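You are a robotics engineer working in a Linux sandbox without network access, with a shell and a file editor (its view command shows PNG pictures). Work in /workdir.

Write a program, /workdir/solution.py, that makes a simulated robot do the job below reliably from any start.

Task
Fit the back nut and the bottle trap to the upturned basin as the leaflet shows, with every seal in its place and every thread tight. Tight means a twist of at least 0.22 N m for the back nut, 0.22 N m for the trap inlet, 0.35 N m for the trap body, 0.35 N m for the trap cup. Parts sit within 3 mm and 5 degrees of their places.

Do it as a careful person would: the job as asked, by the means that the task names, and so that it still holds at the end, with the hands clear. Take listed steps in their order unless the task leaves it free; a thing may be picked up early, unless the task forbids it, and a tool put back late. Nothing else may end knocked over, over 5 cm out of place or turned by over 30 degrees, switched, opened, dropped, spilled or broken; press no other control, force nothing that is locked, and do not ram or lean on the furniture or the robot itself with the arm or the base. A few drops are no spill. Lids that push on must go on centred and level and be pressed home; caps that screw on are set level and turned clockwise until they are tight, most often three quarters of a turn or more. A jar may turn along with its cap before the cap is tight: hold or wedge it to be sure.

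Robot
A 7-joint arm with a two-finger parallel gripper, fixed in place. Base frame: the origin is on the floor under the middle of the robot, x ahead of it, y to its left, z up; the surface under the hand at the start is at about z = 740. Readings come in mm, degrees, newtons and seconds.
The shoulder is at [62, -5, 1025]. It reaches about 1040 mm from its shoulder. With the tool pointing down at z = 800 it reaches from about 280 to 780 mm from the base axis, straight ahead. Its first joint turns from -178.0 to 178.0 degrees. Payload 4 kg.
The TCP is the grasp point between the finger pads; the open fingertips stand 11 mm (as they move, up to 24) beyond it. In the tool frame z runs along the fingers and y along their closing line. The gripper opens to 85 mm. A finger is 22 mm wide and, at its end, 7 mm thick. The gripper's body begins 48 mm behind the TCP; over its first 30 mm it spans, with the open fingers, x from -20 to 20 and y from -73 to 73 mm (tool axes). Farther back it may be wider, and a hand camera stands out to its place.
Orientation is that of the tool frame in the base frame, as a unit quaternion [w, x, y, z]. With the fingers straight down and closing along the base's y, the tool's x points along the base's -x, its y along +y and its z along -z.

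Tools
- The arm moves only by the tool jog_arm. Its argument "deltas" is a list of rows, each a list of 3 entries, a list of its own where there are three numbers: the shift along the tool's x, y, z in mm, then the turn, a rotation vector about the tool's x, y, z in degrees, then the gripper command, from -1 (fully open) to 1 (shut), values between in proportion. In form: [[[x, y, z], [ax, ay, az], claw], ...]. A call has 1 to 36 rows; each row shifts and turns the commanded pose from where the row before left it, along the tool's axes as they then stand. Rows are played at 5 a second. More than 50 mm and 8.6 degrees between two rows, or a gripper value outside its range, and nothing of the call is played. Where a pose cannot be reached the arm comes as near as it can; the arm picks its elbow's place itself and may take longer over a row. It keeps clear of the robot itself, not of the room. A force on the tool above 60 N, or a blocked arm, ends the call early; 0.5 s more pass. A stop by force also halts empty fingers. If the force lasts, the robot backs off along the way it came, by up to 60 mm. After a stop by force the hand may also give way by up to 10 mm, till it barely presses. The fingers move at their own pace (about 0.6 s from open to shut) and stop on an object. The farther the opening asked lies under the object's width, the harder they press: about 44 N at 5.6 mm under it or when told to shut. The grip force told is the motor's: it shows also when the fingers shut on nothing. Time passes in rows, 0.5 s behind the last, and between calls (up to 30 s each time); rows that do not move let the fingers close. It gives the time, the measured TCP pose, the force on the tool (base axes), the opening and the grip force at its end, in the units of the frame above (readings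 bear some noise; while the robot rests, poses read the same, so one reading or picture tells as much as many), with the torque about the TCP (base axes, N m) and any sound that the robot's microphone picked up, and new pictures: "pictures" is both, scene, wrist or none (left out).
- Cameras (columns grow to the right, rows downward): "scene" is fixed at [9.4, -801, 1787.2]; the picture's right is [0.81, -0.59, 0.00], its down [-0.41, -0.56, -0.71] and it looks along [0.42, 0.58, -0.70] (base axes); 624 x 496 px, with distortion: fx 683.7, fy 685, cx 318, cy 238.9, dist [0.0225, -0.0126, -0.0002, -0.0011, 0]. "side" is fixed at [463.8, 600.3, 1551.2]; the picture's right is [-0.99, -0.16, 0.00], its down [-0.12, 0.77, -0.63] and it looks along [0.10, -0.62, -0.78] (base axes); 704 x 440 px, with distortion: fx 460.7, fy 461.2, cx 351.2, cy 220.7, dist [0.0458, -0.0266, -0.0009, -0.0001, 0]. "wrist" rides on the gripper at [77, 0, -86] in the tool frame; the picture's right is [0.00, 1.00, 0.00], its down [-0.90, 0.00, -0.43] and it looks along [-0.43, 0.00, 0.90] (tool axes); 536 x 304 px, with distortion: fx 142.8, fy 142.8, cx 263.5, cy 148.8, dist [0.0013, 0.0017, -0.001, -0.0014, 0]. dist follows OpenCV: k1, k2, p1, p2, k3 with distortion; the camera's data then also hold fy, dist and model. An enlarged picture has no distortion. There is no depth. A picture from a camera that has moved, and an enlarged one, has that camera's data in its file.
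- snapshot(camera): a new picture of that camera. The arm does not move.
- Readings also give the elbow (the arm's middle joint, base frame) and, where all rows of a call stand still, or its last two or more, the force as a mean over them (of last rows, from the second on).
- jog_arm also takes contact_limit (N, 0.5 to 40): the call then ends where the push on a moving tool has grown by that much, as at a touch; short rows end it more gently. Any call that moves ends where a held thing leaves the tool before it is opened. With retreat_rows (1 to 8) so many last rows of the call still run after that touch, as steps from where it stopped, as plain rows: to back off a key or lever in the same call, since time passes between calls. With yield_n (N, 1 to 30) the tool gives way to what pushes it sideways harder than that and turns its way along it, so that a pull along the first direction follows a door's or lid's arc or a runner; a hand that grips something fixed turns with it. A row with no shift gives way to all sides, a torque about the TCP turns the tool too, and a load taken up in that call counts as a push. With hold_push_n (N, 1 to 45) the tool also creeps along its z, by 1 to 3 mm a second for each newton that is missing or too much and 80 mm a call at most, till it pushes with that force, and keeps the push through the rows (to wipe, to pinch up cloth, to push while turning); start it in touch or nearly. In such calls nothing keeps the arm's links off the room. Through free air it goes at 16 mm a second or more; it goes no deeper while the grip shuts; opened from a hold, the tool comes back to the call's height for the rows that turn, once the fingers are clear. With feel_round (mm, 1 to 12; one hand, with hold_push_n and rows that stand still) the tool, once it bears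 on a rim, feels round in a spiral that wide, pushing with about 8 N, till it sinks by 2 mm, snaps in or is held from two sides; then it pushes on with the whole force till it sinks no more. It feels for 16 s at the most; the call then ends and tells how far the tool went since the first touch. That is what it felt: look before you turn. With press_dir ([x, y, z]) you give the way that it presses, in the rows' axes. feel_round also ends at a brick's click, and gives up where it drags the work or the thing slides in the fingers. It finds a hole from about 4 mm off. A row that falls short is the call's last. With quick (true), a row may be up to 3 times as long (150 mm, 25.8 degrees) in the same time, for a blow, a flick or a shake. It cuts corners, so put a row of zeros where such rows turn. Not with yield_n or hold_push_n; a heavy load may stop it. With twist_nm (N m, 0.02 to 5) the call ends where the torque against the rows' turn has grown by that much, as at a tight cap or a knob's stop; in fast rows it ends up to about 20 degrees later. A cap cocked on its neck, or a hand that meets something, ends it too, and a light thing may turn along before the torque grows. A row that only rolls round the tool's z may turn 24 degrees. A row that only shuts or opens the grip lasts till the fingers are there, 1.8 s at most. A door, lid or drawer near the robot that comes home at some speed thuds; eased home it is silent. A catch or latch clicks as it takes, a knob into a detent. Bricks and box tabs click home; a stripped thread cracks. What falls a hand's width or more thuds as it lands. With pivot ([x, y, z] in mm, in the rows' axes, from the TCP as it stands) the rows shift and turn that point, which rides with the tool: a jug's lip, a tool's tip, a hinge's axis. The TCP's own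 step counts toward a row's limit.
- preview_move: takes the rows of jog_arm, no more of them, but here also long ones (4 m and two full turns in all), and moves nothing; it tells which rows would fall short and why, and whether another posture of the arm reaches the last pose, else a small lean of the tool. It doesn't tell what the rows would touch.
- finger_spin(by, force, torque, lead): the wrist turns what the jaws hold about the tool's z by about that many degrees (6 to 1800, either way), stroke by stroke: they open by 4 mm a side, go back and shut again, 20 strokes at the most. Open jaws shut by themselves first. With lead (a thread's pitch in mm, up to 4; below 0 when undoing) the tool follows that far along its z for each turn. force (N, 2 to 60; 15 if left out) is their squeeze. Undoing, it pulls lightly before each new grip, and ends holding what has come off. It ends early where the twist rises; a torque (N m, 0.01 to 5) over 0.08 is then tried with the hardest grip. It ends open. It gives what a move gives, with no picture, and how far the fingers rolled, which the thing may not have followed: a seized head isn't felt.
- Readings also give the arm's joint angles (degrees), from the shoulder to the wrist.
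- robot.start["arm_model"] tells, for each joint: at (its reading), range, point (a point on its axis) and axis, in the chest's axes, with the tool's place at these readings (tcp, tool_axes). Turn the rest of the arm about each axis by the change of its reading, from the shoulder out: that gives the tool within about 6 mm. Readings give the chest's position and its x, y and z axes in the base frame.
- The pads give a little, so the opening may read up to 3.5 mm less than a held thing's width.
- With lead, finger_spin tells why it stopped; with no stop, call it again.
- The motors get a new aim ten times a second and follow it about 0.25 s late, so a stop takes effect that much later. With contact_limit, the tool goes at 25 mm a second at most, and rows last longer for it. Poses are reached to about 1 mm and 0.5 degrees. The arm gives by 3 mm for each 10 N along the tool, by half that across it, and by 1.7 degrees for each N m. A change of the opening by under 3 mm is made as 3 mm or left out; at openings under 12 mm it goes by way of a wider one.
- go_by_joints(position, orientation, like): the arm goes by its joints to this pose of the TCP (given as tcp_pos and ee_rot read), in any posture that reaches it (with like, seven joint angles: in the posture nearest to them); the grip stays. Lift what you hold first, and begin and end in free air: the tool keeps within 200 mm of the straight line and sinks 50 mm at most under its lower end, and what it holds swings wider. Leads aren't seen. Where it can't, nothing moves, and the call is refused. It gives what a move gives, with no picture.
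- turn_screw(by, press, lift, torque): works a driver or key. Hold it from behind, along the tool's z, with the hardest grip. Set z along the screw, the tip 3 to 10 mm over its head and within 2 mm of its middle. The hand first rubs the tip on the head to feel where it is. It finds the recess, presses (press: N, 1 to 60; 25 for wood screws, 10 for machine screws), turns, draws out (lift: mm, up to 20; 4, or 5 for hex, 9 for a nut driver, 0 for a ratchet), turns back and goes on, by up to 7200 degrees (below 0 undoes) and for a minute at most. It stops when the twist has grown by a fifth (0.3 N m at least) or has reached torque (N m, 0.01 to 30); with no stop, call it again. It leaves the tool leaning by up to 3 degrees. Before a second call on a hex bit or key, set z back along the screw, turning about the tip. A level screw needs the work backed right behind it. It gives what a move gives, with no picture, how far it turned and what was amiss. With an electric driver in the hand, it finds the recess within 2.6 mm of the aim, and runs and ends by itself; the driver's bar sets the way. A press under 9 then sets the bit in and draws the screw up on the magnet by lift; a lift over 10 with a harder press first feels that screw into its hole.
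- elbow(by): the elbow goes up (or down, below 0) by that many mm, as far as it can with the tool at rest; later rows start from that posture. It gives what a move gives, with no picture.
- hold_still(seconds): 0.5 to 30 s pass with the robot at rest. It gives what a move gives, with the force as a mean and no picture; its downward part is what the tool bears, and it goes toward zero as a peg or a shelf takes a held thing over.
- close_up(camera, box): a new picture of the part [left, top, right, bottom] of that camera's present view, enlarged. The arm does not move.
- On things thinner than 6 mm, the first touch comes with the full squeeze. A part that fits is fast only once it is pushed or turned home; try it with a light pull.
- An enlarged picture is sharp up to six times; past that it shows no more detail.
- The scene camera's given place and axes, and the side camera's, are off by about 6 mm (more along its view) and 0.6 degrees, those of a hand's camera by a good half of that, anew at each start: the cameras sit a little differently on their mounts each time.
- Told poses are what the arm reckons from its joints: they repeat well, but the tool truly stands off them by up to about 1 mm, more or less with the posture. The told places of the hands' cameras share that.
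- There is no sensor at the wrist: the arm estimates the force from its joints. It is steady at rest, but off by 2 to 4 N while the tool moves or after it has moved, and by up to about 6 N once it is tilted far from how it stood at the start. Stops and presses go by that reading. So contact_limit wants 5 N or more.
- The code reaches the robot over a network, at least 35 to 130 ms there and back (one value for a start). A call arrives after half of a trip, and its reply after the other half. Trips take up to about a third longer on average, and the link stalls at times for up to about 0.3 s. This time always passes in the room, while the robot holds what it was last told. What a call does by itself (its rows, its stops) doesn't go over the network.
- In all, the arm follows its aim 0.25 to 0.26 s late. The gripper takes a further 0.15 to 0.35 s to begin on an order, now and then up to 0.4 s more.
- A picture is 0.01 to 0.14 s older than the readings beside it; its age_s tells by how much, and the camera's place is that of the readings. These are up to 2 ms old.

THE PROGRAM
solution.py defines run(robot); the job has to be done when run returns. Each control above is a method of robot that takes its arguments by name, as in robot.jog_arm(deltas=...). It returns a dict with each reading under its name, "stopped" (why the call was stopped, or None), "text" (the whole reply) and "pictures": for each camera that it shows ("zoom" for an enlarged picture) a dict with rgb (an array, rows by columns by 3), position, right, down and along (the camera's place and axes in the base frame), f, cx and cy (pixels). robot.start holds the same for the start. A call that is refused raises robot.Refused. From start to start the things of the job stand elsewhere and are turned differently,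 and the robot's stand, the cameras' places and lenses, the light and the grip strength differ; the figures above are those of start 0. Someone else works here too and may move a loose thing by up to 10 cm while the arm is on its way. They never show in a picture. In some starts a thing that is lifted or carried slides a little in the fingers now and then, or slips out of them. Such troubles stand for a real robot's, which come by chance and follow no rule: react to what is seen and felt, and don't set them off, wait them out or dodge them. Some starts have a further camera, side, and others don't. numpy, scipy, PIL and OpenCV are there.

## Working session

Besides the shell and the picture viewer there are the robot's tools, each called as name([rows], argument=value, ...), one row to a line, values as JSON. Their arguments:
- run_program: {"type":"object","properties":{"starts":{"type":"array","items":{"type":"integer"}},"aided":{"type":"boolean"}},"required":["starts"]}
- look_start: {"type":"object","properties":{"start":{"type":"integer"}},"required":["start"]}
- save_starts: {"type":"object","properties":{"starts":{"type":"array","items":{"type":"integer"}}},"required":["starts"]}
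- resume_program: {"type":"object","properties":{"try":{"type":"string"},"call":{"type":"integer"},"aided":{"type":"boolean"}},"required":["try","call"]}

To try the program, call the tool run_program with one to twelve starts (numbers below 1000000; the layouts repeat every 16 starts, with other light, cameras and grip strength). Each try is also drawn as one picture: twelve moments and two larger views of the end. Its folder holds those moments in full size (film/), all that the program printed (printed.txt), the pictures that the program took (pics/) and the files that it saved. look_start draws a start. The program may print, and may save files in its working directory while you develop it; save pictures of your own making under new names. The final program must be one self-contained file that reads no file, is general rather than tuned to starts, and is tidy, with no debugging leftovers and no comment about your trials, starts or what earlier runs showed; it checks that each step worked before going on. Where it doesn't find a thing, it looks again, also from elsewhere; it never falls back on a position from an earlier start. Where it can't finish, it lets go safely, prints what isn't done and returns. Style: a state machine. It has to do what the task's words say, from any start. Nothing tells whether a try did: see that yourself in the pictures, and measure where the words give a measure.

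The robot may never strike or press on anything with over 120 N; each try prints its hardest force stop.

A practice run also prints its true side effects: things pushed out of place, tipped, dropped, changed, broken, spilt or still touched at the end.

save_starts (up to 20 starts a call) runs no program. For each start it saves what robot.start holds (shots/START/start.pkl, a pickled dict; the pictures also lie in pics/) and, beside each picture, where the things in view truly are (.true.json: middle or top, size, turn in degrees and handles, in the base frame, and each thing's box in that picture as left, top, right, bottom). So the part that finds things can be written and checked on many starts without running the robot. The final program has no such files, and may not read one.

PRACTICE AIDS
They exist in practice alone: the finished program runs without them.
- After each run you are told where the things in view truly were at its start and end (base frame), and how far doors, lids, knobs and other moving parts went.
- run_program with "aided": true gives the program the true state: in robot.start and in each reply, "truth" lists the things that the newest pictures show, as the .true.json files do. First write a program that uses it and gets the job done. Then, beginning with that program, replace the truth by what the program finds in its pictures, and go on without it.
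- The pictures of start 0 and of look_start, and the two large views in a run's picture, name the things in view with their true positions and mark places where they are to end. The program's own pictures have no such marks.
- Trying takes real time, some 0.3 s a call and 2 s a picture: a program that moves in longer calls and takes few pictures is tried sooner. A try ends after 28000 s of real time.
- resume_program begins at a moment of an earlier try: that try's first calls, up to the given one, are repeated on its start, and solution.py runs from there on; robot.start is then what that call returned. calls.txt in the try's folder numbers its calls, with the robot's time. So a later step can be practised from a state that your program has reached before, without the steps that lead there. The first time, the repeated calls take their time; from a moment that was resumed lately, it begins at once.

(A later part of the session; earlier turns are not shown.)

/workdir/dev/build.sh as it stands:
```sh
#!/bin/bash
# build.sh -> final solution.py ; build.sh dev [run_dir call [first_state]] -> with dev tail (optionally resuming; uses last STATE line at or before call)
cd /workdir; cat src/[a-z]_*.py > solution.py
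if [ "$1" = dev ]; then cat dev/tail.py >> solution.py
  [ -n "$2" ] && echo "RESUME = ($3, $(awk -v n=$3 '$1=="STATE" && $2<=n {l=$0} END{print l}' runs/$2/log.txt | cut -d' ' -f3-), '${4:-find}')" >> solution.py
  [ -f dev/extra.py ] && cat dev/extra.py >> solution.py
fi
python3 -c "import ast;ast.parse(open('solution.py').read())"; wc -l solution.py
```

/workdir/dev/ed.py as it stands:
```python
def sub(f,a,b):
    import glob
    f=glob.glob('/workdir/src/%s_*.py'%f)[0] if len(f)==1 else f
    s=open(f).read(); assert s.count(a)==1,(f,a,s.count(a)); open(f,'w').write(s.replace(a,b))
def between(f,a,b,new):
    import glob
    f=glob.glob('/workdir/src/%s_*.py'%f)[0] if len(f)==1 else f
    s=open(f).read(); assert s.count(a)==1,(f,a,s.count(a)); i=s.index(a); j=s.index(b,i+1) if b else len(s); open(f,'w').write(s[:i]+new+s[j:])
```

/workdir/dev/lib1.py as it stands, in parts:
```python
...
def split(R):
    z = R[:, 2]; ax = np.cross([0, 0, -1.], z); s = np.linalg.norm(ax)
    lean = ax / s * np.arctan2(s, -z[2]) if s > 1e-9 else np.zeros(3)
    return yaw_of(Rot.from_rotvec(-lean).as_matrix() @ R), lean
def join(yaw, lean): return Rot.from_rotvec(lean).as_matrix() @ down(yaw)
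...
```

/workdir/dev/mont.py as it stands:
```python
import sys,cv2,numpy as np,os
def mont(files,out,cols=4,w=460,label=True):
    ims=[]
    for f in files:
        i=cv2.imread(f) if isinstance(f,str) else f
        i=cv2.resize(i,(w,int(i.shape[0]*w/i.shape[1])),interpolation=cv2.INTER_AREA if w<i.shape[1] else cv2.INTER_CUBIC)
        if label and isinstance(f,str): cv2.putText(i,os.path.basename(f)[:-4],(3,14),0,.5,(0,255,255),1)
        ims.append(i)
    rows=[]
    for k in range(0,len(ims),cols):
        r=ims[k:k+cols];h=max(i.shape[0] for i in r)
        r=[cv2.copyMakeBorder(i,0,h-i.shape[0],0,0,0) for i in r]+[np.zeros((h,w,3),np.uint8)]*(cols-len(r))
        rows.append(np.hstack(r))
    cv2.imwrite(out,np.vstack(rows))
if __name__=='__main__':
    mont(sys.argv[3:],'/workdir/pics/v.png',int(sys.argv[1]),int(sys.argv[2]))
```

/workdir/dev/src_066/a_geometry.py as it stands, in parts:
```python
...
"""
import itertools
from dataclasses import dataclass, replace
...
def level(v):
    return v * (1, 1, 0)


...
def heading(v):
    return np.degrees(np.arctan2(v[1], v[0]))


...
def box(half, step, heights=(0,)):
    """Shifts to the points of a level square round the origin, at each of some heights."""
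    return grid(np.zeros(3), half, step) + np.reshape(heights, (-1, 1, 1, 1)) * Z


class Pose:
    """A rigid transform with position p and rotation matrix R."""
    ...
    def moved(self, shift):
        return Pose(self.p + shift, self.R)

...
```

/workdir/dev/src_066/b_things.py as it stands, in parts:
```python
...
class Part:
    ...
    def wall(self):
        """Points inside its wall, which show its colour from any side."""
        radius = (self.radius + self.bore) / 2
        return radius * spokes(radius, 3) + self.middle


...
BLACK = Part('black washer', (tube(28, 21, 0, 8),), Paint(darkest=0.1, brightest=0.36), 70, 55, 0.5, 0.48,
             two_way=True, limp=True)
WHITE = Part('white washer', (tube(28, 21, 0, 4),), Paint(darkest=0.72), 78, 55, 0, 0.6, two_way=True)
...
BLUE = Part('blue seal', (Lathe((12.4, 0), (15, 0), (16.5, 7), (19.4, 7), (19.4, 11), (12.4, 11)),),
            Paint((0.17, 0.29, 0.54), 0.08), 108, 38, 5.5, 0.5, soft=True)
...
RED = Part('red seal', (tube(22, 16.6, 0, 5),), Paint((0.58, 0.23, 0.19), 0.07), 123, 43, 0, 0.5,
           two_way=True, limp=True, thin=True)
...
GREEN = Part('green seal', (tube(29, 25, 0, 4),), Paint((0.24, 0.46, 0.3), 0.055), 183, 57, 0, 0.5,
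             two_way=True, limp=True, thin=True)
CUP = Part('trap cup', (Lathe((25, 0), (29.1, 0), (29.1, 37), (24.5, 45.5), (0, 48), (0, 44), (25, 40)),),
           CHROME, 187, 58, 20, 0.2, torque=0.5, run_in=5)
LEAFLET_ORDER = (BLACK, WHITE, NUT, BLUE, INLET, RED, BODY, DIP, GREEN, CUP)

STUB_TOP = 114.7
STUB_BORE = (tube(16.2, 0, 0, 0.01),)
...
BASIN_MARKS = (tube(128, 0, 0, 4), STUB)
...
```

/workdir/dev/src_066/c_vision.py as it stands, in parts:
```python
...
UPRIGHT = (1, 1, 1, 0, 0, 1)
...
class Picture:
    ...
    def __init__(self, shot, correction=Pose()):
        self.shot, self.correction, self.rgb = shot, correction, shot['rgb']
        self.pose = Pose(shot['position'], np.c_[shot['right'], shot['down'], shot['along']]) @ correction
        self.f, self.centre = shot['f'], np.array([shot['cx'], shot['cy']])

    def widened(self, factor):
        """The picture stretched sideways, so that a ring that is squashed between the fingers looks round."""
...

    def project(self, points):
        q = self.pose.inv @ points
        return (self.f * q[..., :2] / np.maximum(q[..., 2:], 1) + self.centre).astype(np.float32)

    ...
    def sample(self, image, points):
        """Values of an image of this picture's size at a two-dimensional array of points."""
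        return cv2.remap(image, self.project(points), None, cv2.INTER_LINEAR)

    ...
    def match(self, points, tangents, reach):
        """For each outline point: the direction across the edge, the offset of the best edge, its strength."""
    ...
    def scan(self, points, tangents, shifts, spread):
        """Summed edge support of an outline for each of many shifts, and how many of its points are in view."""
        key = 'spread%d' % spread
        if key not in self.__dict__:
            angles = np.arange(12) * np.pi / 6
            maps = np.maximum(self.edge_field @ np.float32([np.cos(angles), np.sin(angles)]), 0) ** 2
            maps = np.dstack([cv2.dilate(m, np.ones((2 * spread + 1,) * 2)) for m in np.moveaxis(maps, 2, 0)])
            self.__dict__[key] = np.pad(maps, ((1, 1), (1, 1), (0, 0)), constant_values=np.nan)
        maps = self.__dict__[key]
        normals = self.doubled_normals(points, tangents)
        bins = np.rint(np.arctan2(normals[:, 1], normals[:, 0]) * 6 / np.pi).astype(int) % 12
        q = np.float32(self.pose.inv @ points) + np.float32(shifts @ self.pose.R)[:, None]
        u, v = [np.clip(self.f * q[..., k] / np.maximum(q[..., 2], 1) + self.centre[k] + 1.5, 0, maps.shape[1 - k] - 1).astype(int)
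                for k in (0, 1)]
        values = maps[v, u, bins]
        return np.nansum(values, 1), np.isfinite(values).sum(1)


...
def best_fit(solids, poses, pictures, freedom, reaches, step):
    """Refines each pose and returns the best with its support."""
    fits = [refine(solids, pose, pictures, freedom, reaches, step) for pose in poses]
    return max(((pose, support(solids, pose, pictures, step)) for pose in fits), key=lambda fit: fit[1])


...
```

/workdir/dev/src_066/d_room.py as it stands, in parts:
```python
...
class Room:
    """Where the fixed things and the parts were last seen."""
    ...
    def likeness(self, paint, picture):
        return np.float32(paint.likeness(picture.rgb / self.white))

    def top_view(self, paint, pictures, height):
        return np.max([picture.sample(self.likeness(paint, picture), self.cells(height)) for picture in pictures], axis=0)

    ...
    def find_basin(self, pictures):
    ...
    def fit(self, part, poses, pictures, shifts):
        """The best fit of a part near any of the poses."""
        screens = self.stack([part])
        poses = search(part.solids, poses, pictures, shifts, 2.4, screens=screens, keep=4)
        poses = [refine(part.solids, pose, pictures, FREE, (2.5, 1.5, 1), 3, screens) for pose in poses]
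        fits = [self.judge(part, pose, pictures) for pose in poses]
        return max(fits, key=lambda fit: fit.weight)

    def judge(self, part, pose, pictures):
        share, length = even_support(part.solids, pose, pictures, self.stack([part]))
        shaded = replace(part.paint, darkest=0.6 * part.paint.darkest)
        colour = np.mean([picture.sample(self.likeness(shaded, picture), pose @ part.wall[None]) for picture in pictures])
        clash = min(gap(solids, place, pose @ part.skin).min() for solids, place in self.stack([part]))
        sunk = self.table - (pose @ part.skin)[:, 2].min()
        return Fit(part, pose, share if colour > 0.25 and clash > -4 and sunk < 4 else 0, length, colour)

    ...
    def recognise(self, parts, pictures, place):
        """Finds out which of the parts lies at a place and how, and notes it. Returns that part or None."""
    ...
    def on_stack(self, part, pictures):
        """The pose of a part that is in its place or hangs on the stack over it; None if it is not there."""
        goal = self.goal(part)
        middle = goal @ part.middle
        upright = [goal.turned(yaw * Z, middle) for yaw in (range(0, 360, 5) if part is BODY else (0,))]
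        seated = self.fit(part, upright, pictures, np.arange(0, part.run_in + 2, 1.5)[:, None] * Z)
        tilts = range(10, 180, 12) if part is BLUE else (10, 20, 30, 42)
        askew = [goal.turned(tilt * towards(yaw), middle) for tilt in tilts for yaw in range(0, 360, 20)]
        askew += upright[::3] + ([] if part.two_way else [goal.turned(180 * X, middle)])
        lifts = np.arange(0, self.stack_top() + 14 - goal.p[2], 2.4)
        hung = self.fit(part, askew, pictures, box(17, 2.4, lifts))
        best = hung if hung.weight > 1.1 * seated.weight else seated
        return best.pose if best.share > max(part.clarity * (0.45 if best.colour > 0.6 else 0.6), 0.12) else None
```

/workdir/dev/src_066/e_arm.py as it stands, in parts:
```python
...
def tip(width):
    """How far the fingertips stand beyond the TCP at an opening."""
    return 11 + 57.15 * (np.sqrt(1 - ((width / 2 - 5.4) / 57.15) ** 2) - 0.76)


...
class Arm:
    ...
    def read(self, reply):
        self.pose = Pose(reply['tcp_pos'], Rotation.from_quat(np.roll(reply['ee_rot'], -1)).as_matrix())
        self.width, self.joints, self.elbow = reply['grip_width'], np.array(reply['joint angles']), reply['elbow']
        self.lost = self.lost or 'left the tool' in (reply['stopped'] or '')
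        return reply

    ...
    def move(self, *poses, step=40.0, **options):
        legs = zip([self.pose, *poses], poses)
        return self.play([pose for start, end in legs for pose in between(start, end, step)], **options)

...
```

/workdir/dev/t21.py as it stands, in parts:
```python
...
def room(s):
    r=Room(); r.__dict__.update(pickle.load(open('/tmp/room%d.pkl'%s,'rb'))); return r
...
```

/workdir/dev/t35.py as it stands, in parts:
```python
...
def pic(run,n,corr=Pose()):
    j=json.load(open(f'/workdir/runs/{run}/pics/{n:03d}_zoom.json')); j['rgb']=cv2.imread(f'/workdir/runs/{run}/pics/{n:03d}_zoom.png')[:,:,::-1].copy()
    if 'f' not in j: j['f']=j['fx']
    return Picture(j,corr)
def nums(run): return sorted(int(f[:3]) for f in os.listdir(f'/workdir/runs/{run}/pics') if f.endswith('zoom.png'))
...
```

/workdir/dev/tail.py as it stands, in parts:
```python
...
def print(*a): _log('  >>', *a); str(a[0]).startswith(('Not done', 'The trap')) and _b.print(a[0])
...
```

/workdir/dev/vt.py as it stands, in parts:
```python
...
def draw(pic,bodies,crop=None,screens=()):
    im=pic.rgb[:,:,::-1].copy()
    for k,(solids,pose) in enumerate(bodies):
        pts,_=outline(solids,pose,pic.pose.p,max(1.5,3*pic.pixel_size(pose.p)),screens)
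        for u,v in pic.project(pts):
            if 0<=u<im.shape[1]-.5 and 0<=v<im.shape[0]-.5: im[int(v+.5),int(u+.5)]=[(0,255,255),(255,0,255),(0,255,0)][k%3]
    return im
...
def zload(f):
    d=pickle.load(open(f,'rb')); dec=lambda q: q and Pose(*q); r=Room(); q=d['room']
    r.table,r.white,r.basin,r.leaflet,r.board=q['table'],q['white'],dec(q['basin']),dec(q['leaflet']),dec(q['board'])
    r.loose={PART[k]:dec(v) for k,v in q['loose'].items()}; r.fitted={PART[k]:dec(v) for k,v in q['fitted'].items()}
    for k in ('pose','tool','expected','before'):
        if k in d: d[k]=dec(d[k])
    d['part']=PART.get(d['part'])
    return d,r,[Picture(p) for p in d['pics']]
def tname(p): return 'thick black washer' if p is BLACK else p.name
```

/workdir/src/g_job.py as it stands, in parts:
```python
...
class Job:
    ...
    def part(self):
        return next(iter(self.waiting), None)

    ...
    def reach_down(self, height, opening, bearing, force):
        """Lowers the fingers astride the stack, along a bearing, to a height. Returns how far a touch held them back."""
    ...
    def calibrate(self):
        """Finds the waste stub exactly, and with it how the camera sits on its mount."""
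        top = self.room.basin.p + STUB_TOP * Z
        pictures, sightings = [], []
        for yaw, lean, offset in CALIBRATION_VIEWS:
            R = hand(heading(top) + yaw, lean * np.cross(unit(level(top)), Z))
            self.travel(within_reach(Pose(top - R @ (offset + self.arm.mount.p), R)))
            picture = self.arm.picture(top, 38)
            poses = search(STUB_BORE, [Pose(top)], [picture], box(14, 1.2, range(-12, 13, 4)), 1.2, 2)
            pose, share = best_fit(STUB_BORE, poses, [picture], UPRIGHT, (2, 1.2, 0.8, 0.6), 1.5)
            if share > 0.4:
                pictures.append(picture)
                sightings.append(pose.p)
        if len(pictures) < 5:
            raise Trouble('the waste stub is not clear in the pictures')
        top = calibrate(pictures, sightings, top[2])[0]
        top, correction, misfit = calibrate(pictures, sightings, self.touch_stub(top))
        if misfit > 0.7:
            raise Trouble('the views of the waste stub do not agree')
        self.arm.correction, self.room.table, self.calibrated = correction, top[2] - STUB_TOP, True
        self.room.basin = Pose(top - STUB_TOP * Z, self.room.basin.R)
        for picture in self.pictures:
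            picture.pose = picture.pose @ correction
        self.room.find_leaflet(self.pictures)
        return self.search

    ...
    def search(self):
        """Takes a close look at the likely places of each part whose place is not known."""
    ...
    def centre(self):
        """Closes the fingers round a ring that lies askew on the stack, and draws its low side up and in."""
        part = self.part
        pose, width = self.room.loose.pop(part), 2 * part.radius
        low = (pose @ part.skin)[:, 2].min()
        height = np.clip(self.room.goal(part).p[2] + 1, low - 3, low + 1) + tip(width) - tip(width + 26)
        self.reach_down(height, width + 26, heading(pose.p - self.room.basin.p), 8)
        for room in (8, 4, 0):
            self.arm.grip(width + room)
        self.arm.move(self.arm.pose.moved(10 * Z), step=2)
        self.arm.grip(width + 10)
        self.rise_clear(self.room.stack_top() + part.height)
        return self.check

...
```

```bash
cd /workdir; cat > /tmp/e.py <<'E'
exec(open('/workdir/dev/ed.py').read())
sub('c','''    def project(self, points):''','''    def masked(self, mask):
        """The picture with only those edges that are at the mask."""
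        picture = copy.copy(self)
        picture.edge_field = self.edge_field * cv2.dilate(np.float32(mask), np.ones((7, 7)))[..., None]
        picture.scan_maps = {}
        return picture

    def project(self, points):''')
sub('c','''np.array([shot['cx'], shot['cy']])
''','''np.array([shot['cx'], shot['cy']])
        self.scan_maps = {}
''')
sub('c','''        key = 'spread%d' % spread
        if key not in self.__dict__:''','''        if spread not in self.scan_maps:''')
sub('c','self.__dict__[key] = np.pad','self.scan_maps[spread] = np.pad')
sub('c','maps = self.__dict__[key]','maps = self.scan_maps[spread]')
sub('a','import itertools','import copy\nimport itertools')
sub('d','''        poses = search(part.solids, poses, pictures, shifts, 2.4, screens=screens, keep=4)
''','''        searched = [picture.masked(self.showing(part, picture) > 0.4) if part in VIVID else picture for picture in pictures]
        poses = search(part.solids, poses, searched, shifts, 2.4, screens=screens, keep=4)
''')
sub('d','''        shaded = replace(part.paint, darkest=0.6 * part.paint.darkest)
        colour = np.mean([picture.sample(self.likeness(shaded, picture), pose @ part.wall[None]) for picture in pictures])
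''','''        colour = np.mean([picture.sample(self.showing(part, picture), pose @ part.wall[None]) for picture in pictures])
''')
sub('d','''    def top_view(self''','''    def showing(self, part, picture):
        """Where a picture has the colour of a part, in light or in shade."""
        return self.likeness(replace(part.paint, darkest=0.6 * part.paint.darkest), picture)

    def top_view(self''')
sub('b','''DIP, GREEN, CUP)
''','''DIP, GREEN, CUP)
VIVID = (BLUE, RED, GREEN)
''')
sub('d','(10, 20, 30, 42)','(9, 17, 25, 33, 42)')
E
python3 /tmp/e.py
cat > dev/t39.py <<'E'
exec(open('/workdir/dev/vt.py').read())
fs=[f for pat in sys.argv[2:] for f in sorted(glob.glob('/workdir/runs/'+pat))][int(sys.argv[1])::2]
for f in fs:
    d,R,pics=zload(f); nm=f.split('_')[-1][:-4]; part={'green':GREEN,'red':RED,'blue':BLUE,'white':WHITE,'black':BLACK}[nm]
    t=d['truth'].get(tname(part)); old=d['pose']
    if 'chk' in f: R.fitted.pop(part,None); new=R.on_stack(part,pics)
    else:
        R.loose.pop(part,None); new=R.recognise([part],pics,d['place']) and R.loose[part]
    if (old is None)!=(new is None) or (old is not None and (np.linalg.norm(old@part.middle-new@part.middle)>1 or abs(old.tilt-new.tilt)>3)):
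        s=lambda p: 'None' if p is None else '%s t%.0f'%(p@part.middle-(t['centre'] if t else 0),p.tilt)
        print(f[14:],'old',s(old),'new',s(new),'true tilt',t and t['tilt'],flush=True)
print('done',len(fs))
E
export OMP_NUM_THREADS=1 OPENBLAS_NUM_THREADS=1
for i in 0 1; do timeout 560 python3 dev/t39.py $i '070*/z*chk_green.pkl' '066_start110/z*chk_green.pkl' '066_start11[345]/z*chk_red.pkl' '0[46][23]*/z*chk_blue.pkl' '066_start11[2-5]/z*rec_[gr]*e[nd].pkl' '066_start11[2-5]/z*rec_blue.pkl' & done; wait
```

```text
070_start110/z002_chk_green.pkl old None new [-0.24 -0.78  0.36] t33 true tilt 33
066_start110/z060_chk_green.pkl old [-0.09 -1.33  0.7 ] t33 new [ 0.29 -0.57 -0.4 ] t36 true tilt 34
066_start110/z066_chk_green.pkl old [ 0.64  0.54 -1.21] t24 new [-0.13 -0.07  0.31] t29 true tilt 29
066_start113/z052_rec_green.pkl old [-0.63 -0.88 -0.63] t16 new [-0.19 -0.75  0.71] t10 true tilt 15
066_start114/z063_rec_green.pkl old [ 1.11 -0.53  0.26] t15 new [ 0.64 -0.08  1.69] t11 true tilt 15
done 35
done 35
```

```bash
cd /workdir; cat > /tmp/e.py <<'E'
exec(open('/workdir/dev/ed.py').read())
sub('d','''        searched = [picture.masked(self.showing(part, picture) > 0.4) if part in VIVID else picture for picture in pictures]
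        poses = search(part.solids, poses, searched, shifts''','''        poses = search(part.solids, poses, pictures, shifts''')
sub('d','''        goal = self.goal(part)
        middle = goal @ part.middle
''','''        if part in (BLUE, RED, GREEN):
            pictures = [picture.masked(self.showing(part, picture) > 0.3) for picture in pictures]
        goal = self.goal(part)
        middle = goal @ part.middle
''')
sub('b','VIVID = (BLUE, RED, GREEN)\n','')
E
python3 /tmp/e.py
cat > dev/t39.py <<'E'
exec(open('/workdir/dev/vt.py').read())
fs=[f for pat in sys.argv[2:] for f in sorted(glob.glob('/workdir/runs/'+pat))][int(sys.argv[1])::2]; rat=[]
for f in fs:
    d,R,pics=zload(f); nm=f.split('_')[-1][:-4]; part={'green':GREEN,'red':RED,'blue':BLUE,'white':WHITE,'black':BLACK}[nm]
    t=d['truth'].get(tname(part)); old=d['pose']
    R.fitted.pop(part,None); new=R.on_stack(part,pics)
    if new is not None:
        m=[p.masked(R.showing(part,p)>0.3) for p in pics]; rat.append('%s %.2f/%.2f'%(nm[0],R.judge(part,new,m).share,R.judge(part,new,pics).share))
    if (old is None)!=(new is None) or (old is not None and (np.linalg.norm(old@part.middle-new@part.middle)>1 or abs(old.tilt-new.tilt)>3)):
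        s=lambda p: 'None' if p is None else '%s t%.0f'%(p@part.middle-(t['centre'] if t else 0),p.tilt)
        print(f[14:],'old',s(old),'new',s(new),'true tilt',t and t['tilt'],flush=True)
print('done',len(fs),' '.join(rat))
E
export OMP_NUM_THREADS=1 OPENBLAS_NUM_THREADS=1
for i in 0 1; do timeout 560 python3 dev/t39.py $i '070*/z*chk_green.pkl' '066_start11[1-5]/z*chk_green.pkl' '066_start1*/z*chk_red.pkl' '0[46][236]*/z*chk_blue.pkl' & done; wait
```

```text
070_start110/z002_chk_green.pkl old None new [-0.24 -0.78  0.36] t33 true tilt 33
done 27 g 0.42/0.42 g 0.44/0.44 g 0.39/0.40 g 0.37/0.37 g 0.46/0.47 g 0.44/0.45 g 0.47/0.47 g 0.47/0.48 g 0.35/0.35 g 0.45/0.45 r 0.42/0.42 r 0.41/0.41 r 0.38/0.38 r 0.43/0.43 r 0.43/0.44 r 0.35/0.37 b 0.43/0.43 b 0.60/0.60 b 0.57/0.57 b 0.61/0.61 b 0.42/0.42 b 0.57/0.57 b 0.62/0.62 b 0.62/0.62 b 0.56/0.56 b 0.66/0.66
done 27 g 0.42/0.42 g 0.46/0.47 g 0.38/0.38 g 0.44/0.45 g 0.45/0.46 g 0.48/0.49 g 0.44/0.45 g 0.50/0.51 g 0.39/0.39 r 0.60/0.60 r 0.40/0.40 r 0.47/0.47 r 0.35/0.35 r 0.54/0.54 r 0.46/0.47 b 0.59/0.60 b 0.58/0.58 b 0.59/0.59 b 0.65/0.65 b 0.60/0.60 b 0.59/0.59 b 0.31/0.31 b 0.59/0.59 b 0.60/0.60 b 0.57/0.57 b 0.61/0.61 b 0.57/0.57
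```

```bash
cd /workdir; cat > /tmp/e.py <<'E'
exec(open('/workdir/dev/ed.py').read())
sub('g','''        low = (pose @ part.skin)[:, 2].min()
        height = np.clip(self.room.goal(part).p[2] + 1, low - 3, low + 1) + tip(width) - tip(width + 26)
        self.reach_down(height, width + 26, heading(pose.p - self.room.basin.p), 8)
''','''        low, seat = (pose @ part.skin)[:, 2].min(), self.room.goal(part).p[2]
        bearing = heading(pose.p - self.room.basin.p) + 50 * (-1) ** self.tries * (low < seat - 3)
        self.reach_down(np.clip(seat + 1, low - 3, low) + tip(width) - tip(width + 26), width + 26, bearing, 8)
''')
sub('g','self.arm.move(self.arm.pose.moved(10 * Z), step=2)','self.arm.move(self.arm.pose.moved(12 * Z), step=2)')
E
python3 /tmp/e.py; sed -i 's/        c,t=T(.state.)/        c,t=T("state"); self.tries=k/' dev/extra_green3.py
(echo "SEED=2;N=16;OFF=3"; cat dev/extra_green3.py) > dev/extra.py; dev/build.sh dev 066_start110 571 check
```

```text
1860 solution.py
```

resume_program(try="066_start110", call=571, aided=true)

```text
start 110: the program ran to its end; ended at 1704 s after 257 calls; force stops 0; side effects: none; picture: runs/071_start110/film.png
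truly, at the start (base frame, mm): thick black washer middle [557.0, 134.0, 764.0], turned -82.0 degrees; white washer middle [633.0, 245.0, 762.0], turned -82.0 degrees; blue seal middle [350.0, 174.0, 745.0], turned -127.0 degrees; red seal middle [544.0, 233.0, 762.0], turned -82.0 degrees; dip tube middle [362.0, -179.0, 770.0], turned 69.0 degrees; green seal middle [736.0, 159.0, 762.0], turned -82.0 degrees; back nut middle [744.0, 332.0, 747.0], turned -22.0 degrees; trap inlet middle [470.0, -407.0, 763.0], turned 1.0 degrees; trap body middle [670.0, -461.0, 767.0], turned 174.0 degrees; trap cup middle [679.0, -341.0, 764.0], turned -164.0 degrees; seal board middle [640.0, 196.0, 751.0], turned -82.0 degrees
truly, at the end (base frame, mm): thick black washer middle [618.0, -100.0, 814.0], turned -82.0 degrees; white washer middle [618.0, -99.0, 820.0], turned -83.0 degrees; dip tube middle [618.0, -100.0, 927.0], turned 66.0 degrees; green seal middle [618.0, -99.0, 925.0], turned -97.0 degrees; back nut middle [618.0, -100.0, 829.0], turned -68.0 degrees; trap inlet middle [618.0, -100.0, 866.0], turned -5.0 degrees; trap body middle [619.0, -111.0, 903.0], turned -86.0 degrees; trap cup middle [679.0, -341.0, 764.0], turned -164.0 degrees; leaflet middle [883.0, -156.0, 873.0], turned -94.0 degrees; seal board middle [642.0, 191.0, 751.0], turned -83.0 degrees
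calls 827 clock 1704 cpu 27
```

```bash
cd /workdir; grep -v "STATE\|T recocked" runs/071_start110/log.txt | cut -c1-130
```

```text
   T state [-3.2 -5.7  8.9] 30 tip 67.6 w85.1 [-130.4   76.8]
    z001 on_stack [-2.2 -5.1  9.1] 0.42 err[ 0.5 -0.4 -0.1] tilt30/30
#578 t1416 CENTRE green w85.1 tries0 g0
    feel left [-0.1  0.2  1.2]
   T state [-0.2  0.3  6.9] 15 tip 50.0 w68.3 [-0.1 -0.1]
    z002 on_stack [0.1 0.  7.3] 0.46 err[-0.3 -0.4  0.4] tilt16/15
#598 t1456 PRESS green w85.1 tries1 g0
    feel left [ -4.2  -0.8 -11.5]
    feel left [-0.  -0.1 -0.6]
   T state [-0.2  0.3 -0.1] 0 tip 50.2 w59.6 [-0.1 -0.9]
   T lifted [-0.2  0.3 -0.1] 0 tip 23.7 w52.4 [-0.7  0.1]
   T state [-0.2  0.3 -0.1] 0 tip 52.0 w70.3 [4.1 1.5]
   T lifted [ 0.8  1.3 -0.1] 0 tip 24.1 w52.4 [ 0.8 -0.2]
   T state [ 0.8  1.3 -0.1] 0 tip 52.1 w70.3 [ 2.5 -3.6]
   T lifted [-0.2  0.3 -0.1] 0 tip 23.3 w50.4 [-0.3 -0.6]
   T state [-0.2  0.3 -0.1] 0 tip 52.4 w70.3 [-7.1  2.4]
   T lifted [-0.2  0.3 -0.1] 0 tip 25.0 w52.4 [ 0.  -0.3]
   T state [-0.2  0.3 -0.1] 0 tip 52.5 w70.3 [-4.6  2.9]
   T lifted [-0.2  0.3 -0.1] 0 tip 23.3 w50.4 [0.2 0.4]
   T state [-0.2  0.3 -0.1] 0 tip 51.9 w70.3 [-5.7  3.7]
   T lifted [-0.2  0.3 -0.1] 0 tip 23.9 w52.4 [-0.6  0.1]
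   T state [-0.2  0.3 -0.1] 0 tip 52.1 w70.3 [1.7 6. ]
     ! jog_arm  ['stopped in row 1: the held thing left the tool; the commanded pose is now the measured one']
stopped in row 1: the held thing left the tool; the commanded pose is now the measured one
   T lifted [-1.2  1.3 -0.1] 0 tip 3.6 w51.5 [0.8 0.4]
   T state [-0.2  1.3 -0.1] 0 tip 52.5 w70.8 [2.  6.5]
   T lifted [-1.2  0.3 -0.1] 0 tip 24.1 w52.9 [-1.1 -0.2]
   T state [-1.2  0.3 -0.1] 0 tip 51.9 w70.8 [-6.8  2.3]
   T lifted [-1.2  0.3 -0.1] 0 tip 24.0 w52.9 [0.3 0.6]
   T state [-1.2  0.3 -0.1] 0 tip 52.4 w70.8 [ 0.2 -5. ]
   T lifted [-1.2  0.3 -0.1] 0 tip 24.8 w52.9 [-0.1 -0.6]
   T state [-1.2  0.3 -0.1] 0 tip 51.5 w70.8 [-6.5 -2.7]
   T lifted [-0.2  0.3 -0.1] 0 tip 24.5 w52.9 [-0.1  0.2]
   T state [-0.2  0.3 -0.1] 0 tip 52.5 w70.8 [-1.8 -6.8]
   T lifted [ 0.8  1.3 -0.1] 0 tip 23.7 w52.9 [0.3 0.8]
   T state [ 0.8  1.3 -0.1] 0 tip 51.3 w70.8 [-2.2  4.4]
   T lifted [-0.2  1.3 -0.1] 0 tip 23.3 w51.5 [-0.4 -0.4]
   T state [-0.2  1.3 -0.1] 0 tip 52.9 w70.8 [2.8 3.7]
   T lifted [-0.2  1.3 -0.1] 0 tip 24.2 w52.9 [-1.2  0. ]
   T end [-0.2  1.3 -0.1] 0 tip 52.3 w70.8 [ 4.4 -4.1]
```

```bash
cd /workdir; rm dev/extra.py; grep -v STATE runs/066_start114/log.txt | head -42 | cut -c1-170; echo; grep -v STATE runs/066_start111/log.txt | awk '/FIND body/{f=1} /FIND tube/{f=0} f' | cut -c1-190
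```

```text
#0 t0 BEGIN black w85.2 tries0 g0
#1 t4 SURVEY black w85.2 tries0 g0
#11 t16 CALIBRATE black w85.2 tries0 g0
  >> black washer: calibrate: the waste stub is not clear in the pictures
#25 t49 RECOVER black w85.2 tries1 g0
    joints [ 38.  32.  47. 103. -37.  38. -66.] off [ 31.   5.  47.   1. -43.   6.  38.]
#25 t49 LET_GO black w85.2 tries1 g0
    joints [ 38.  32.  47. 103. -37.  38. -66.] off [ 31.   5.  47.   1. -43.   6.  38.]
#26 t50 SURVEY black w85.2 tries1 g0
    joints [ 42.  28.  51. 102. -32.  42. -70.] off [ 35.   6.  51.   1. -38.   5.  33.]
#36 t66 CALIBRATE black w85.2 tries1 g0
     ! elbow  ['out of reach, approached as far as the arm can: row 1']
    cal 7 [619.  -50.  854.7] [-1.7  1.9  9.2] [-0.1  0.2  0.3] 0.12
    feel left [ -0.6  -0.4 -10.4]
    cal 7 [619.  -50.  855.1] [-1.8  2.1  8.9] [-0.1  0.3  0.3] 0.11
#57 t110 SEARCH black w32.1 tries1 g0
    z001 board [525.6 193.8 740.4]
    z002 recognise - [ 478.  -740.   755.4] None None
    z003 recognise - [ 434.  -740.   755.4] None None
    z004 recognise - [654.   60.  783.7] None None
    z005 recognise - [726.  -56.  795.8] None None
    z006 recognise - [ 590.  -348.   755.4] None None
    z007 recognise white [531.7 242.7 760.4] 0.58 err[ 0.7 -0.3  0.4] tilt0/0
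    z008 recognise nut [679.8 203.9 746.9] 0.30 err[1.2 0.6 0.3] tilt12/14
    z009 recognise blue [702.6 108.5 740.4] 0.56 err[ 0.6 -0.5  0.9] tilt0/0
    z010 recognise green [609.  132.8 760.4] 0.55 err[ 1.  -0.2  0.4] tilt0/0
    z011 recognise body [ 598.5 -368.6  768. ] 0.28 err[1.  0.2 1. ] tilt90/90 yaw-171/-171
    z012 recognise inlet [ 712.2 -253.2  740.4] 0.36 err[ 1.2 -0.2  0.9] tilt0/0
    z013 recognise tube [ 576.4 -218.5  740.4] 0.58 err[ 1.4 -0.5  0.4] tilt0/0
    z014 recognise - [514.  612.  768.4] None None
    z015 recognise - [ 202.  -700.   768.4] None None
     ! elbow  ['out of reach, approached as far as the arm can: row 1']
    z016 recognise - [286.  608.  768.4] None None
    z017 recognise - [386.  604.  768.4] None None
    z018 recognise - [ 374.  -712.   768.4] None None
#162 t492 CHECK black w85.2 tries3 g0
    z019 on_stack None -1.00 err[ 190.  -204.    50.4] tilt0/0
#168 t533 SURVEY black w85.2 tries3 g0
#182 t554 SEARCH black w85.2 tries3 g0
    joints [-23.  31.  58.  71. -26.  91. -72.] off [ 32.   7.  58.   1. -26.   5.  22.]
    z020 board [527.  192.5 740.4]
    z021 recognise black [430.4 154.4 760.4] 0.55 err[1.4 0.4 0.4] tilt0/0

#364 t852 FIND body w85.3 tries0 g0
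    z038 recognise body [ 524.7 -102.9  767. ] 0.21 err[0.7 0.3 0.1] tilt90/90 yaw-18/-18
#370 t867 PICK body w85.3 tries0 g0
    grasp None 
    grasp pitch 45 open 85 lean 45 -> [518.8 -98.4 739.5] tilt 0 lean 45
     ! elbow  ['out of reach, approached as far as the arm can: row 1']
    z039 confirm True [-0.1  0.3  0. ] 0.29 err[0.6 0.6 0.1] tilt90/90 yaw-18/-18
    feel left [ 0.5 -0.4 -1.1]
#379 t905 SET_DOWN body w76.8 tries0 g31
     ! jog_arm  ['stopped in row 8: the held thing left the tool; the commanded pose is now the measured one']
  >> trap body: set_down: stopped in row 8: the held thing left the tool; the commanded pose is now the measured one
#380 t907 LET_GO body w0.0 tries1 g26
#382 t910 FIND body w85.3 tries1 g0
    z040 recognise - [ 520.5 -118.8  774.5] None None
#388 t918 SURVEY body w85.3 tries1 g0
#398 t963 SEARCH body w85.3 tries1 g0
    z041 board [703.1 255.4 739.5]
     ! elbow  ['out of reach, approached as far as the arm can: row 1']
    z042 recognise body [314.2 -96.6 767.2] 0.22 err[ 0.9 -0.5 -0.9] tilt90/90 yaw106/105
#405 t985 FIND body w85.3 tries1 g0
    z043 recognise body [314.2 -96.2 767.2] 0.22 err[0.7 0.3 1.2] tilt90/90 yaw106/105
#411 t1021 PICK body w85.3 tries1 g0
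    grasp None 
    grasp pitch 45 open 85 lean 45 -> [ 458.8 -158.4  739.5] tilt 0 lean 45
    z044 confirm True [-0.9 -0.1  0. ] 0.25 err[-0.1  0.2  1.2] tilt90/90 yaw106/105
    feel left [ 0.9 -0.4  0.9]
#419 t1059 SET_DOWN body w75.7 tries1 g20
     ! jog_arm  ['stopped in row 3: the held thing left the tool; the commanded pose is now the measured one']
  >> trap body: set_down: stopped in row 3: the held thing left the tool; the commanded pose is now the measured one
#420 t1060 LET_GO body w0.0 tries2 g26
#422 t1063 FIND body w85.3 tries2 g0
    z045 recognise body [304.4 -92.3 767. ] 0.26 err[ 0.9 -0.1 -0.5] tilt90/90 yaw112/111
#428 t1070 PICK body w85.3 tries2 g0
    grasp None 
    grasp pitch 45 open 85 lean 46 -> [ 458.8 -158.4  739.5] tilt 0 lean 45
    z046 confirm True [-1.1 -0.1  0. ] 0.26 err[-0.2 -0.3 -0.5] tilt90/90 yaw112/111
    feel left [-0.9 -0.2 -1.2]
#435 t1104 SET_DOWN body w77.7 tries2 g32
     ! elbow  ['out of reach, approached as far as the arm can: row 1']
    feel left [ 0.1  0.4 -4.9]
#441 t1118 FIND body w85.3 tries3 g0
    z047 recognise body [ 458.8 -158.9  739.5] 0.28 err[ 1.2  0.9 -0.5] tilt0/0 yaw-33/-32
#447 t1127 PICK body w85.3 tries3 g0
    grasp pitch 0 open 63 lean 0 
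    z048 confirm True [0.1 0.2 0. ] 0.27 err[ 1.3  1.1 -0.5] tilt0/0 yaw-33/-32
    feel left [ 0.2 -0.1 -0.3]
#456 t1168 CARRY body w47.3 tries3 g32
    z049 in_hand [-0.4  0.2 -0. ] [-0. -0.  0.] 0.30 err[ 0.6  1.4 -0.5] tilt0/0 yaw106/106 exp err[ 0.2  1.5 -0.5] tilt0/0 yaw106/106
#461 t1175 PLACE body w47.3 tries3 g0
    joints [-10.  61. -52.  29.  44.  99. 123.] off [-10.   6. -52.  -1.  44.   5. -13.]
    feel left [ 0.3  0.  -3.1]
#464 t1182 TIGHTEN body w63.5 tries3 g0
    joints [-12.  62. -54.  35.  46.  95. 120.] off [-12.   7. -54.  -1.  46.   6. -15.]
     ! finger_spin  ['fingers rolled: 892.0', 'stopped: the twist at the wrist rose to the torque asked for']
HEAVE body g30 turned 40 [-88, 81, -84, -94] [ 0  0 -1  0]
#479 t1275 CHECK body w61.5 tries3 g0
    z050 on_stack [ 0.3  0.1 -0.4] 0.34 err[ 1.3  1.6 -0.8] tilt0/0 yaw-83/-85
```

```bash
cd /workdir; ls runs/066_start114/pics | head -30; cat dev/t35.py | head -40; head -26 runs/066_start114/calls.txt | cut -c1-150
```

```text
000_scene.json
000_scene.png
000_side.json
000_side.png
000_wrist.json
000_wrist.png
004_zoom.json
004_zoom.png
006_zoom.json
006_zoom.png
009_zoom.json
009_zoom.png
011_zoom.json
011_zoom.png
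013_zoom.json
013_zoom.png
016_zoom.json
016_zoom.png
018_zoom.json
018_zoom.png
021_zoom.json
021_zoom.png
023_zoom.json
023_zoom.png
026_zoom.json
026_zoom.png
028_zoom.json
028_zoom.png
030_zoom.json
030_zoom.png
exec(open('/workdir/dev/vt.py').read())
import json
def pic(run,n,corr=Pose()):
    j=json.load(open(f'/workdir/runs/{run}/pics/{n:03d}_zoom.json')); j['rgb']=cv2.imread(f'/workdir/runs/{run}/pics/{n:03d}_zoom.png')[:,:,::-1].copy()
    if 'f' not in j: j['f']=j['fx']
    return Picture(j,corr)
def nums(run): return sorted(int(f[:3]) for f in os.listdir(f'/workdir/runs/{run}/pics') if f.endswith('zoom.png'))
def state(run,call):
    l=[l for l in open(f'/workdir/runs/{run}/log.txt') if l.startswith('STATE') and int(l.split()[1])<=call][-1]
    d=eval(l.split(' ',2)[2]); R=Room(); dec=lambda q:q and Pose(*q)
    R.table,R.white,R.basin,R.leaflet,R.board=d['table'],np.array(d['white']),dec(d['basin']),dec(d['leaflet']),dec(d['board'])
    R.loose={p:dec(d['loose'][p.name]) for p in LEAFLET_ORDER if p.name in d['loose']}; R.fitted={p:R.goal(p) for p in LEAFLET_ORDER[:d['fitted']]}
    return R,dec(d['corr'])
if __name__=='__main__' and len(sys.argv)<2:
    for s in range(100,108):
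        run=f'058_start{s}'; R=Room(); R.find_basin([pic(run,n) for n in nums(run)[:5]]); print(s,R.basin.p,heading(R.basin.R[:,0]))
    R,c=state('059_start105',235); R.fitted={p:R.goal(p) for p in LEAFLET_ORDER[:3]}; R.loose.pop(NUT)
    ps=[pic('058_start105',n,c) for n in (302,305,307)]
    f=R.fit
    def g(*a):
        r=f(*a); print('fit',r.pose@BLUE.middle,r.pose.tilt,r.share,r.length,r.colour); g.r=r; return r
    R.fit=g
    print(R.on_stack(BLUE,ps))
    mont([draw(p,[(BLUE.solids,g.r.pose)],screens=R.stack()) for p in ps],'/workdir/pics/v.png',3,440)
1 4.1 s go_by_joints
2 6.4 s jog_arm
3 6.4 s close_up
4 9.0 s jog_arm
5 9.1 s close_up
6 11.4 s jog_arm
7 11.5 s close_up
8 13.8 s jog_arm
9 13.9 s close_up
10 16.1 s jog_arm
11 16.1 s close_up
12 34.4 s jog_arm
13 34.5 s close_up
14 36.4 s jog_arm
15 36.6 s close_up
16 39.5 s jog_arm
17 39.5 s close_up
18 42.2 s jog_arm
19 42.3 s close_up
20 45.2 s jog_arm
21 45.3 s close_up
22 47.2 s jog_arm
23 47.2 s close_up
24 48.9 s jog_arm
25 49.0 s close_up
26 50.2 s jog_arm
```

```bash
cd /workdir; cat > /tmp/t.py <<'E'
import sys; sys.argv.append('x')
exec(open('/workdir/dev/t35.py').read())
run='066_start114'; N=nums(run); R=Room(); ps=[pic(run,n) for n in N[:5]]; R.find_basin(ps); print(R.basin.p)
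top=R.basin.p+STUB_TOP*Z; ims=[]
for n in N[5:12]:
    p=pic(run,n)
    poses = search(STUB_BORE, [Pose(top)], [p], box(14, 1.2, range(-12, 13, 4)), 1.2, 2)
    pose, share = best_fit(STUB_BORE, poses, [p], UPRIGHT, (2, 1.2, 0.8, 0.6), 1.5)
    print(pose.p,share); ims.append(draw(p,[(STUB_BORE,pose)]))
mont(ims+[draw(p,[(BASIN_MARKS,R.basin)]) for p in ps],'/workdir/pics/v.png',4,380)
E
python3 /tmp/t.py
```

```text
[618.04 -37.15 740.  ]
[620.26 -44.21 862.2 ] 0.8623418953015668
[620.08 -43.72 861.18] 0.8670101209338515
[624.42 -48.36 862.4 ] 0.8864311316836405
[627.64 -47.21 875.8 ] 0.5149080088131678
[624.86 -52.22 848.43] 0.3233577510944846
[616.25 -50.99 846.54] 0.2673266872872613
[604.89 -50.85 859.04] 0.3367302732044015
```

View /workdir/pics/v.png

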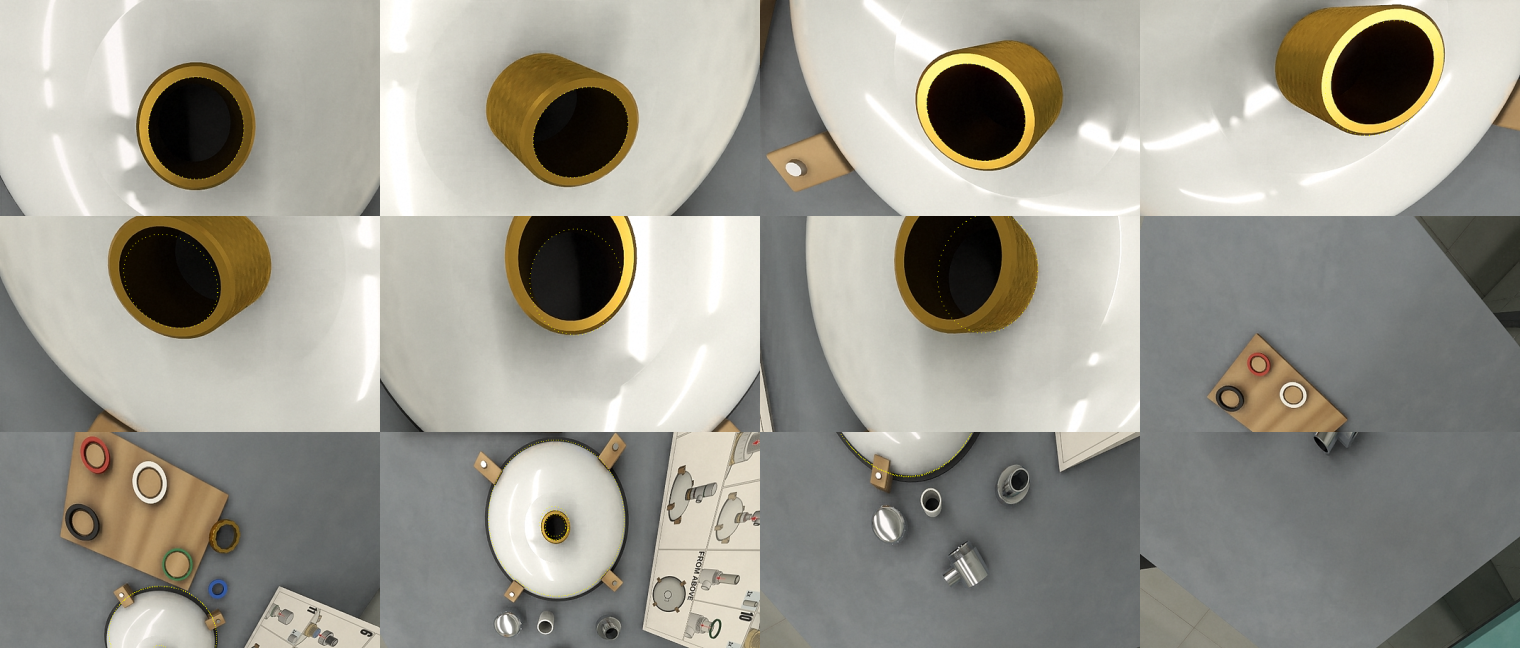

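```bash
cd /workdir; cat > /tmp/e.py <<'E'
exec(open('/workdir/dev/ed.py').read())
sub('g','self.arm.picture(top, 38)','self.arm.picture(top, 46)')
sub('g','box(14, 1.2, range(-12, 13, 4))','box(24, 1.2, range(-20, 21, 4))')
sub('g','''                sightings.append(pose.p)
''','''                sightings.append(pose.p)
                top = top + level(np.median(sightings, axis=0) - top)
''')
E
python3 /tmp/e.py; python3 - <<'E'
import glob,re,collections
n=collections.Counter(); bad=collections.defaultdict(list)
for f in sorted(glob.glob('/workdir/runs/0[456]*/log.txt')):
    run=f.split('/')[-2]; st=None
    if run[:3] not in ('041','043','066','045','046','047','048','049','050','051'): continue
    for l in open(f):
        m=re.match(r'#(\d+) t\d+ (\w+) (\S+) w(\S+)',l)
        if m:
            st=(m[2],m[3],'wide' if float(m[4])>70 else '')
            if m[2] in('SET_DOWN','CARRY'): n[st]+=1
        elif l.startswith('  >>') and st and st[0] in('SET_DOWN','CARRY','PICK','PLACE'): bad[st].append(run[:3]+'_'+run.split('start')[1]+':'+l.split(': ',2)[2].strip()[:45].replace('stopped in ',''))
for k in sorted(set(n)|set(bad)): print(k,n[k],bad[k])
E
```

```text
('CARRY', 'black', '') 20 []
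('CARRY', 'blue', '') 21 []
('CARRY', 'body', '') 21 ['041_12:row 3: the held thing left the too']
('CARRY', 'cup', '') 20 ['041_9:row 3: the arm was blocked; the co']
('CARRY', 'green', '') 20 []
('CARRY', 'inlet', '') 21 ['066_110:row 4: the held thing left the too']
('CARRY', 'nut', '') 20 []
('CARRY', 'red', '') 20 []
('CARRY', 'tube', '') 20 []
('CARRY', 'white', '') 20 []
('PICK', 'black', 'wide') 0 ['041_9:the fingers do not hold it', '043_11:the fingers do not hold it', '043_11:the fingers do not hold it', '043_11:the fingers do not hold it', '043_11:the fingers do not hold it', '043_14:the fingers do not hold it', '043_8:the fingers do not hold it']
('PICK', 'blue', 'wide') 0 ['043_11:the fingers do not hold it', '066_108:row 4: the held thing left the too', '066_113:the fingers do not hold it']
('PICK', 'body', 'wide') 0 ['041_2:the fingers met something on the way in', '041_2:the fingers met something on the way in', '041_2:the fingers met something on the way in', '041_2:the fingers met something on the way in', '041_2:the fingers met something on the way in']
('PICK', 'cup', 'wide') 0 ['041_2:the fingers do not hold it']
('PICK', 'green', 'wide') 0 ['066_112:the fingers do not hold it']
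('PICK', 'inlet', 'wide') 0 ['041_12:it is no longer where it was seen']
('PICK', 'nut', 'wide') 0 ['041_2:it is no longer where it was seen', '043_8:it is no longer where it was seen', '066_108:row 4: the held thing left the too']
('PICK', 'tube', 'wide') 0 ['066_108:it is no longer where it was seen']
('SET_DOWN', 'blue', '') 2 []
('SET_DOWN', 'body', '') 1 []
('SET_DOWN', 'body', 'wide') 26 ['066_111:row 8: the held thing left the too', '066_111:row 3: the held thing left the too']
('SET_DOWN', 'cup', '') 7 ['041_9:row 5: the held thing left the too']
```

```bash
cd /workdir; dev/build.sh dev; cat dev/dg
```

```text
1834 solution.py
#!/bin/bash
python3 /workdir/dev/an.py "$@" | sed 's/RECOVER LET_GO/RL/g; s/{DROP at \[\([^]]*\)\]} {dropped}/DROP/g; s/SURVEY SEARCH/SS/g; s/{heard: thud[^}]*} //g; s/BEGIN SURVEY CALIBRATE SEARCH //; s/the fingers do not hold it/nohold/g; s/stopped in row [0-9]*: the held thing left[^}]*/LEFT/g; s/{the fingers met something on the way in}/{met}/g' | grep -v "#[0-9]* f p c pl k $\|#[0-9]* f p c pl T [0-9 ]*! k $\|#[0-9]* f u f p c pl k $\|^$\|The trap is fitted" | cut -c1-520
```

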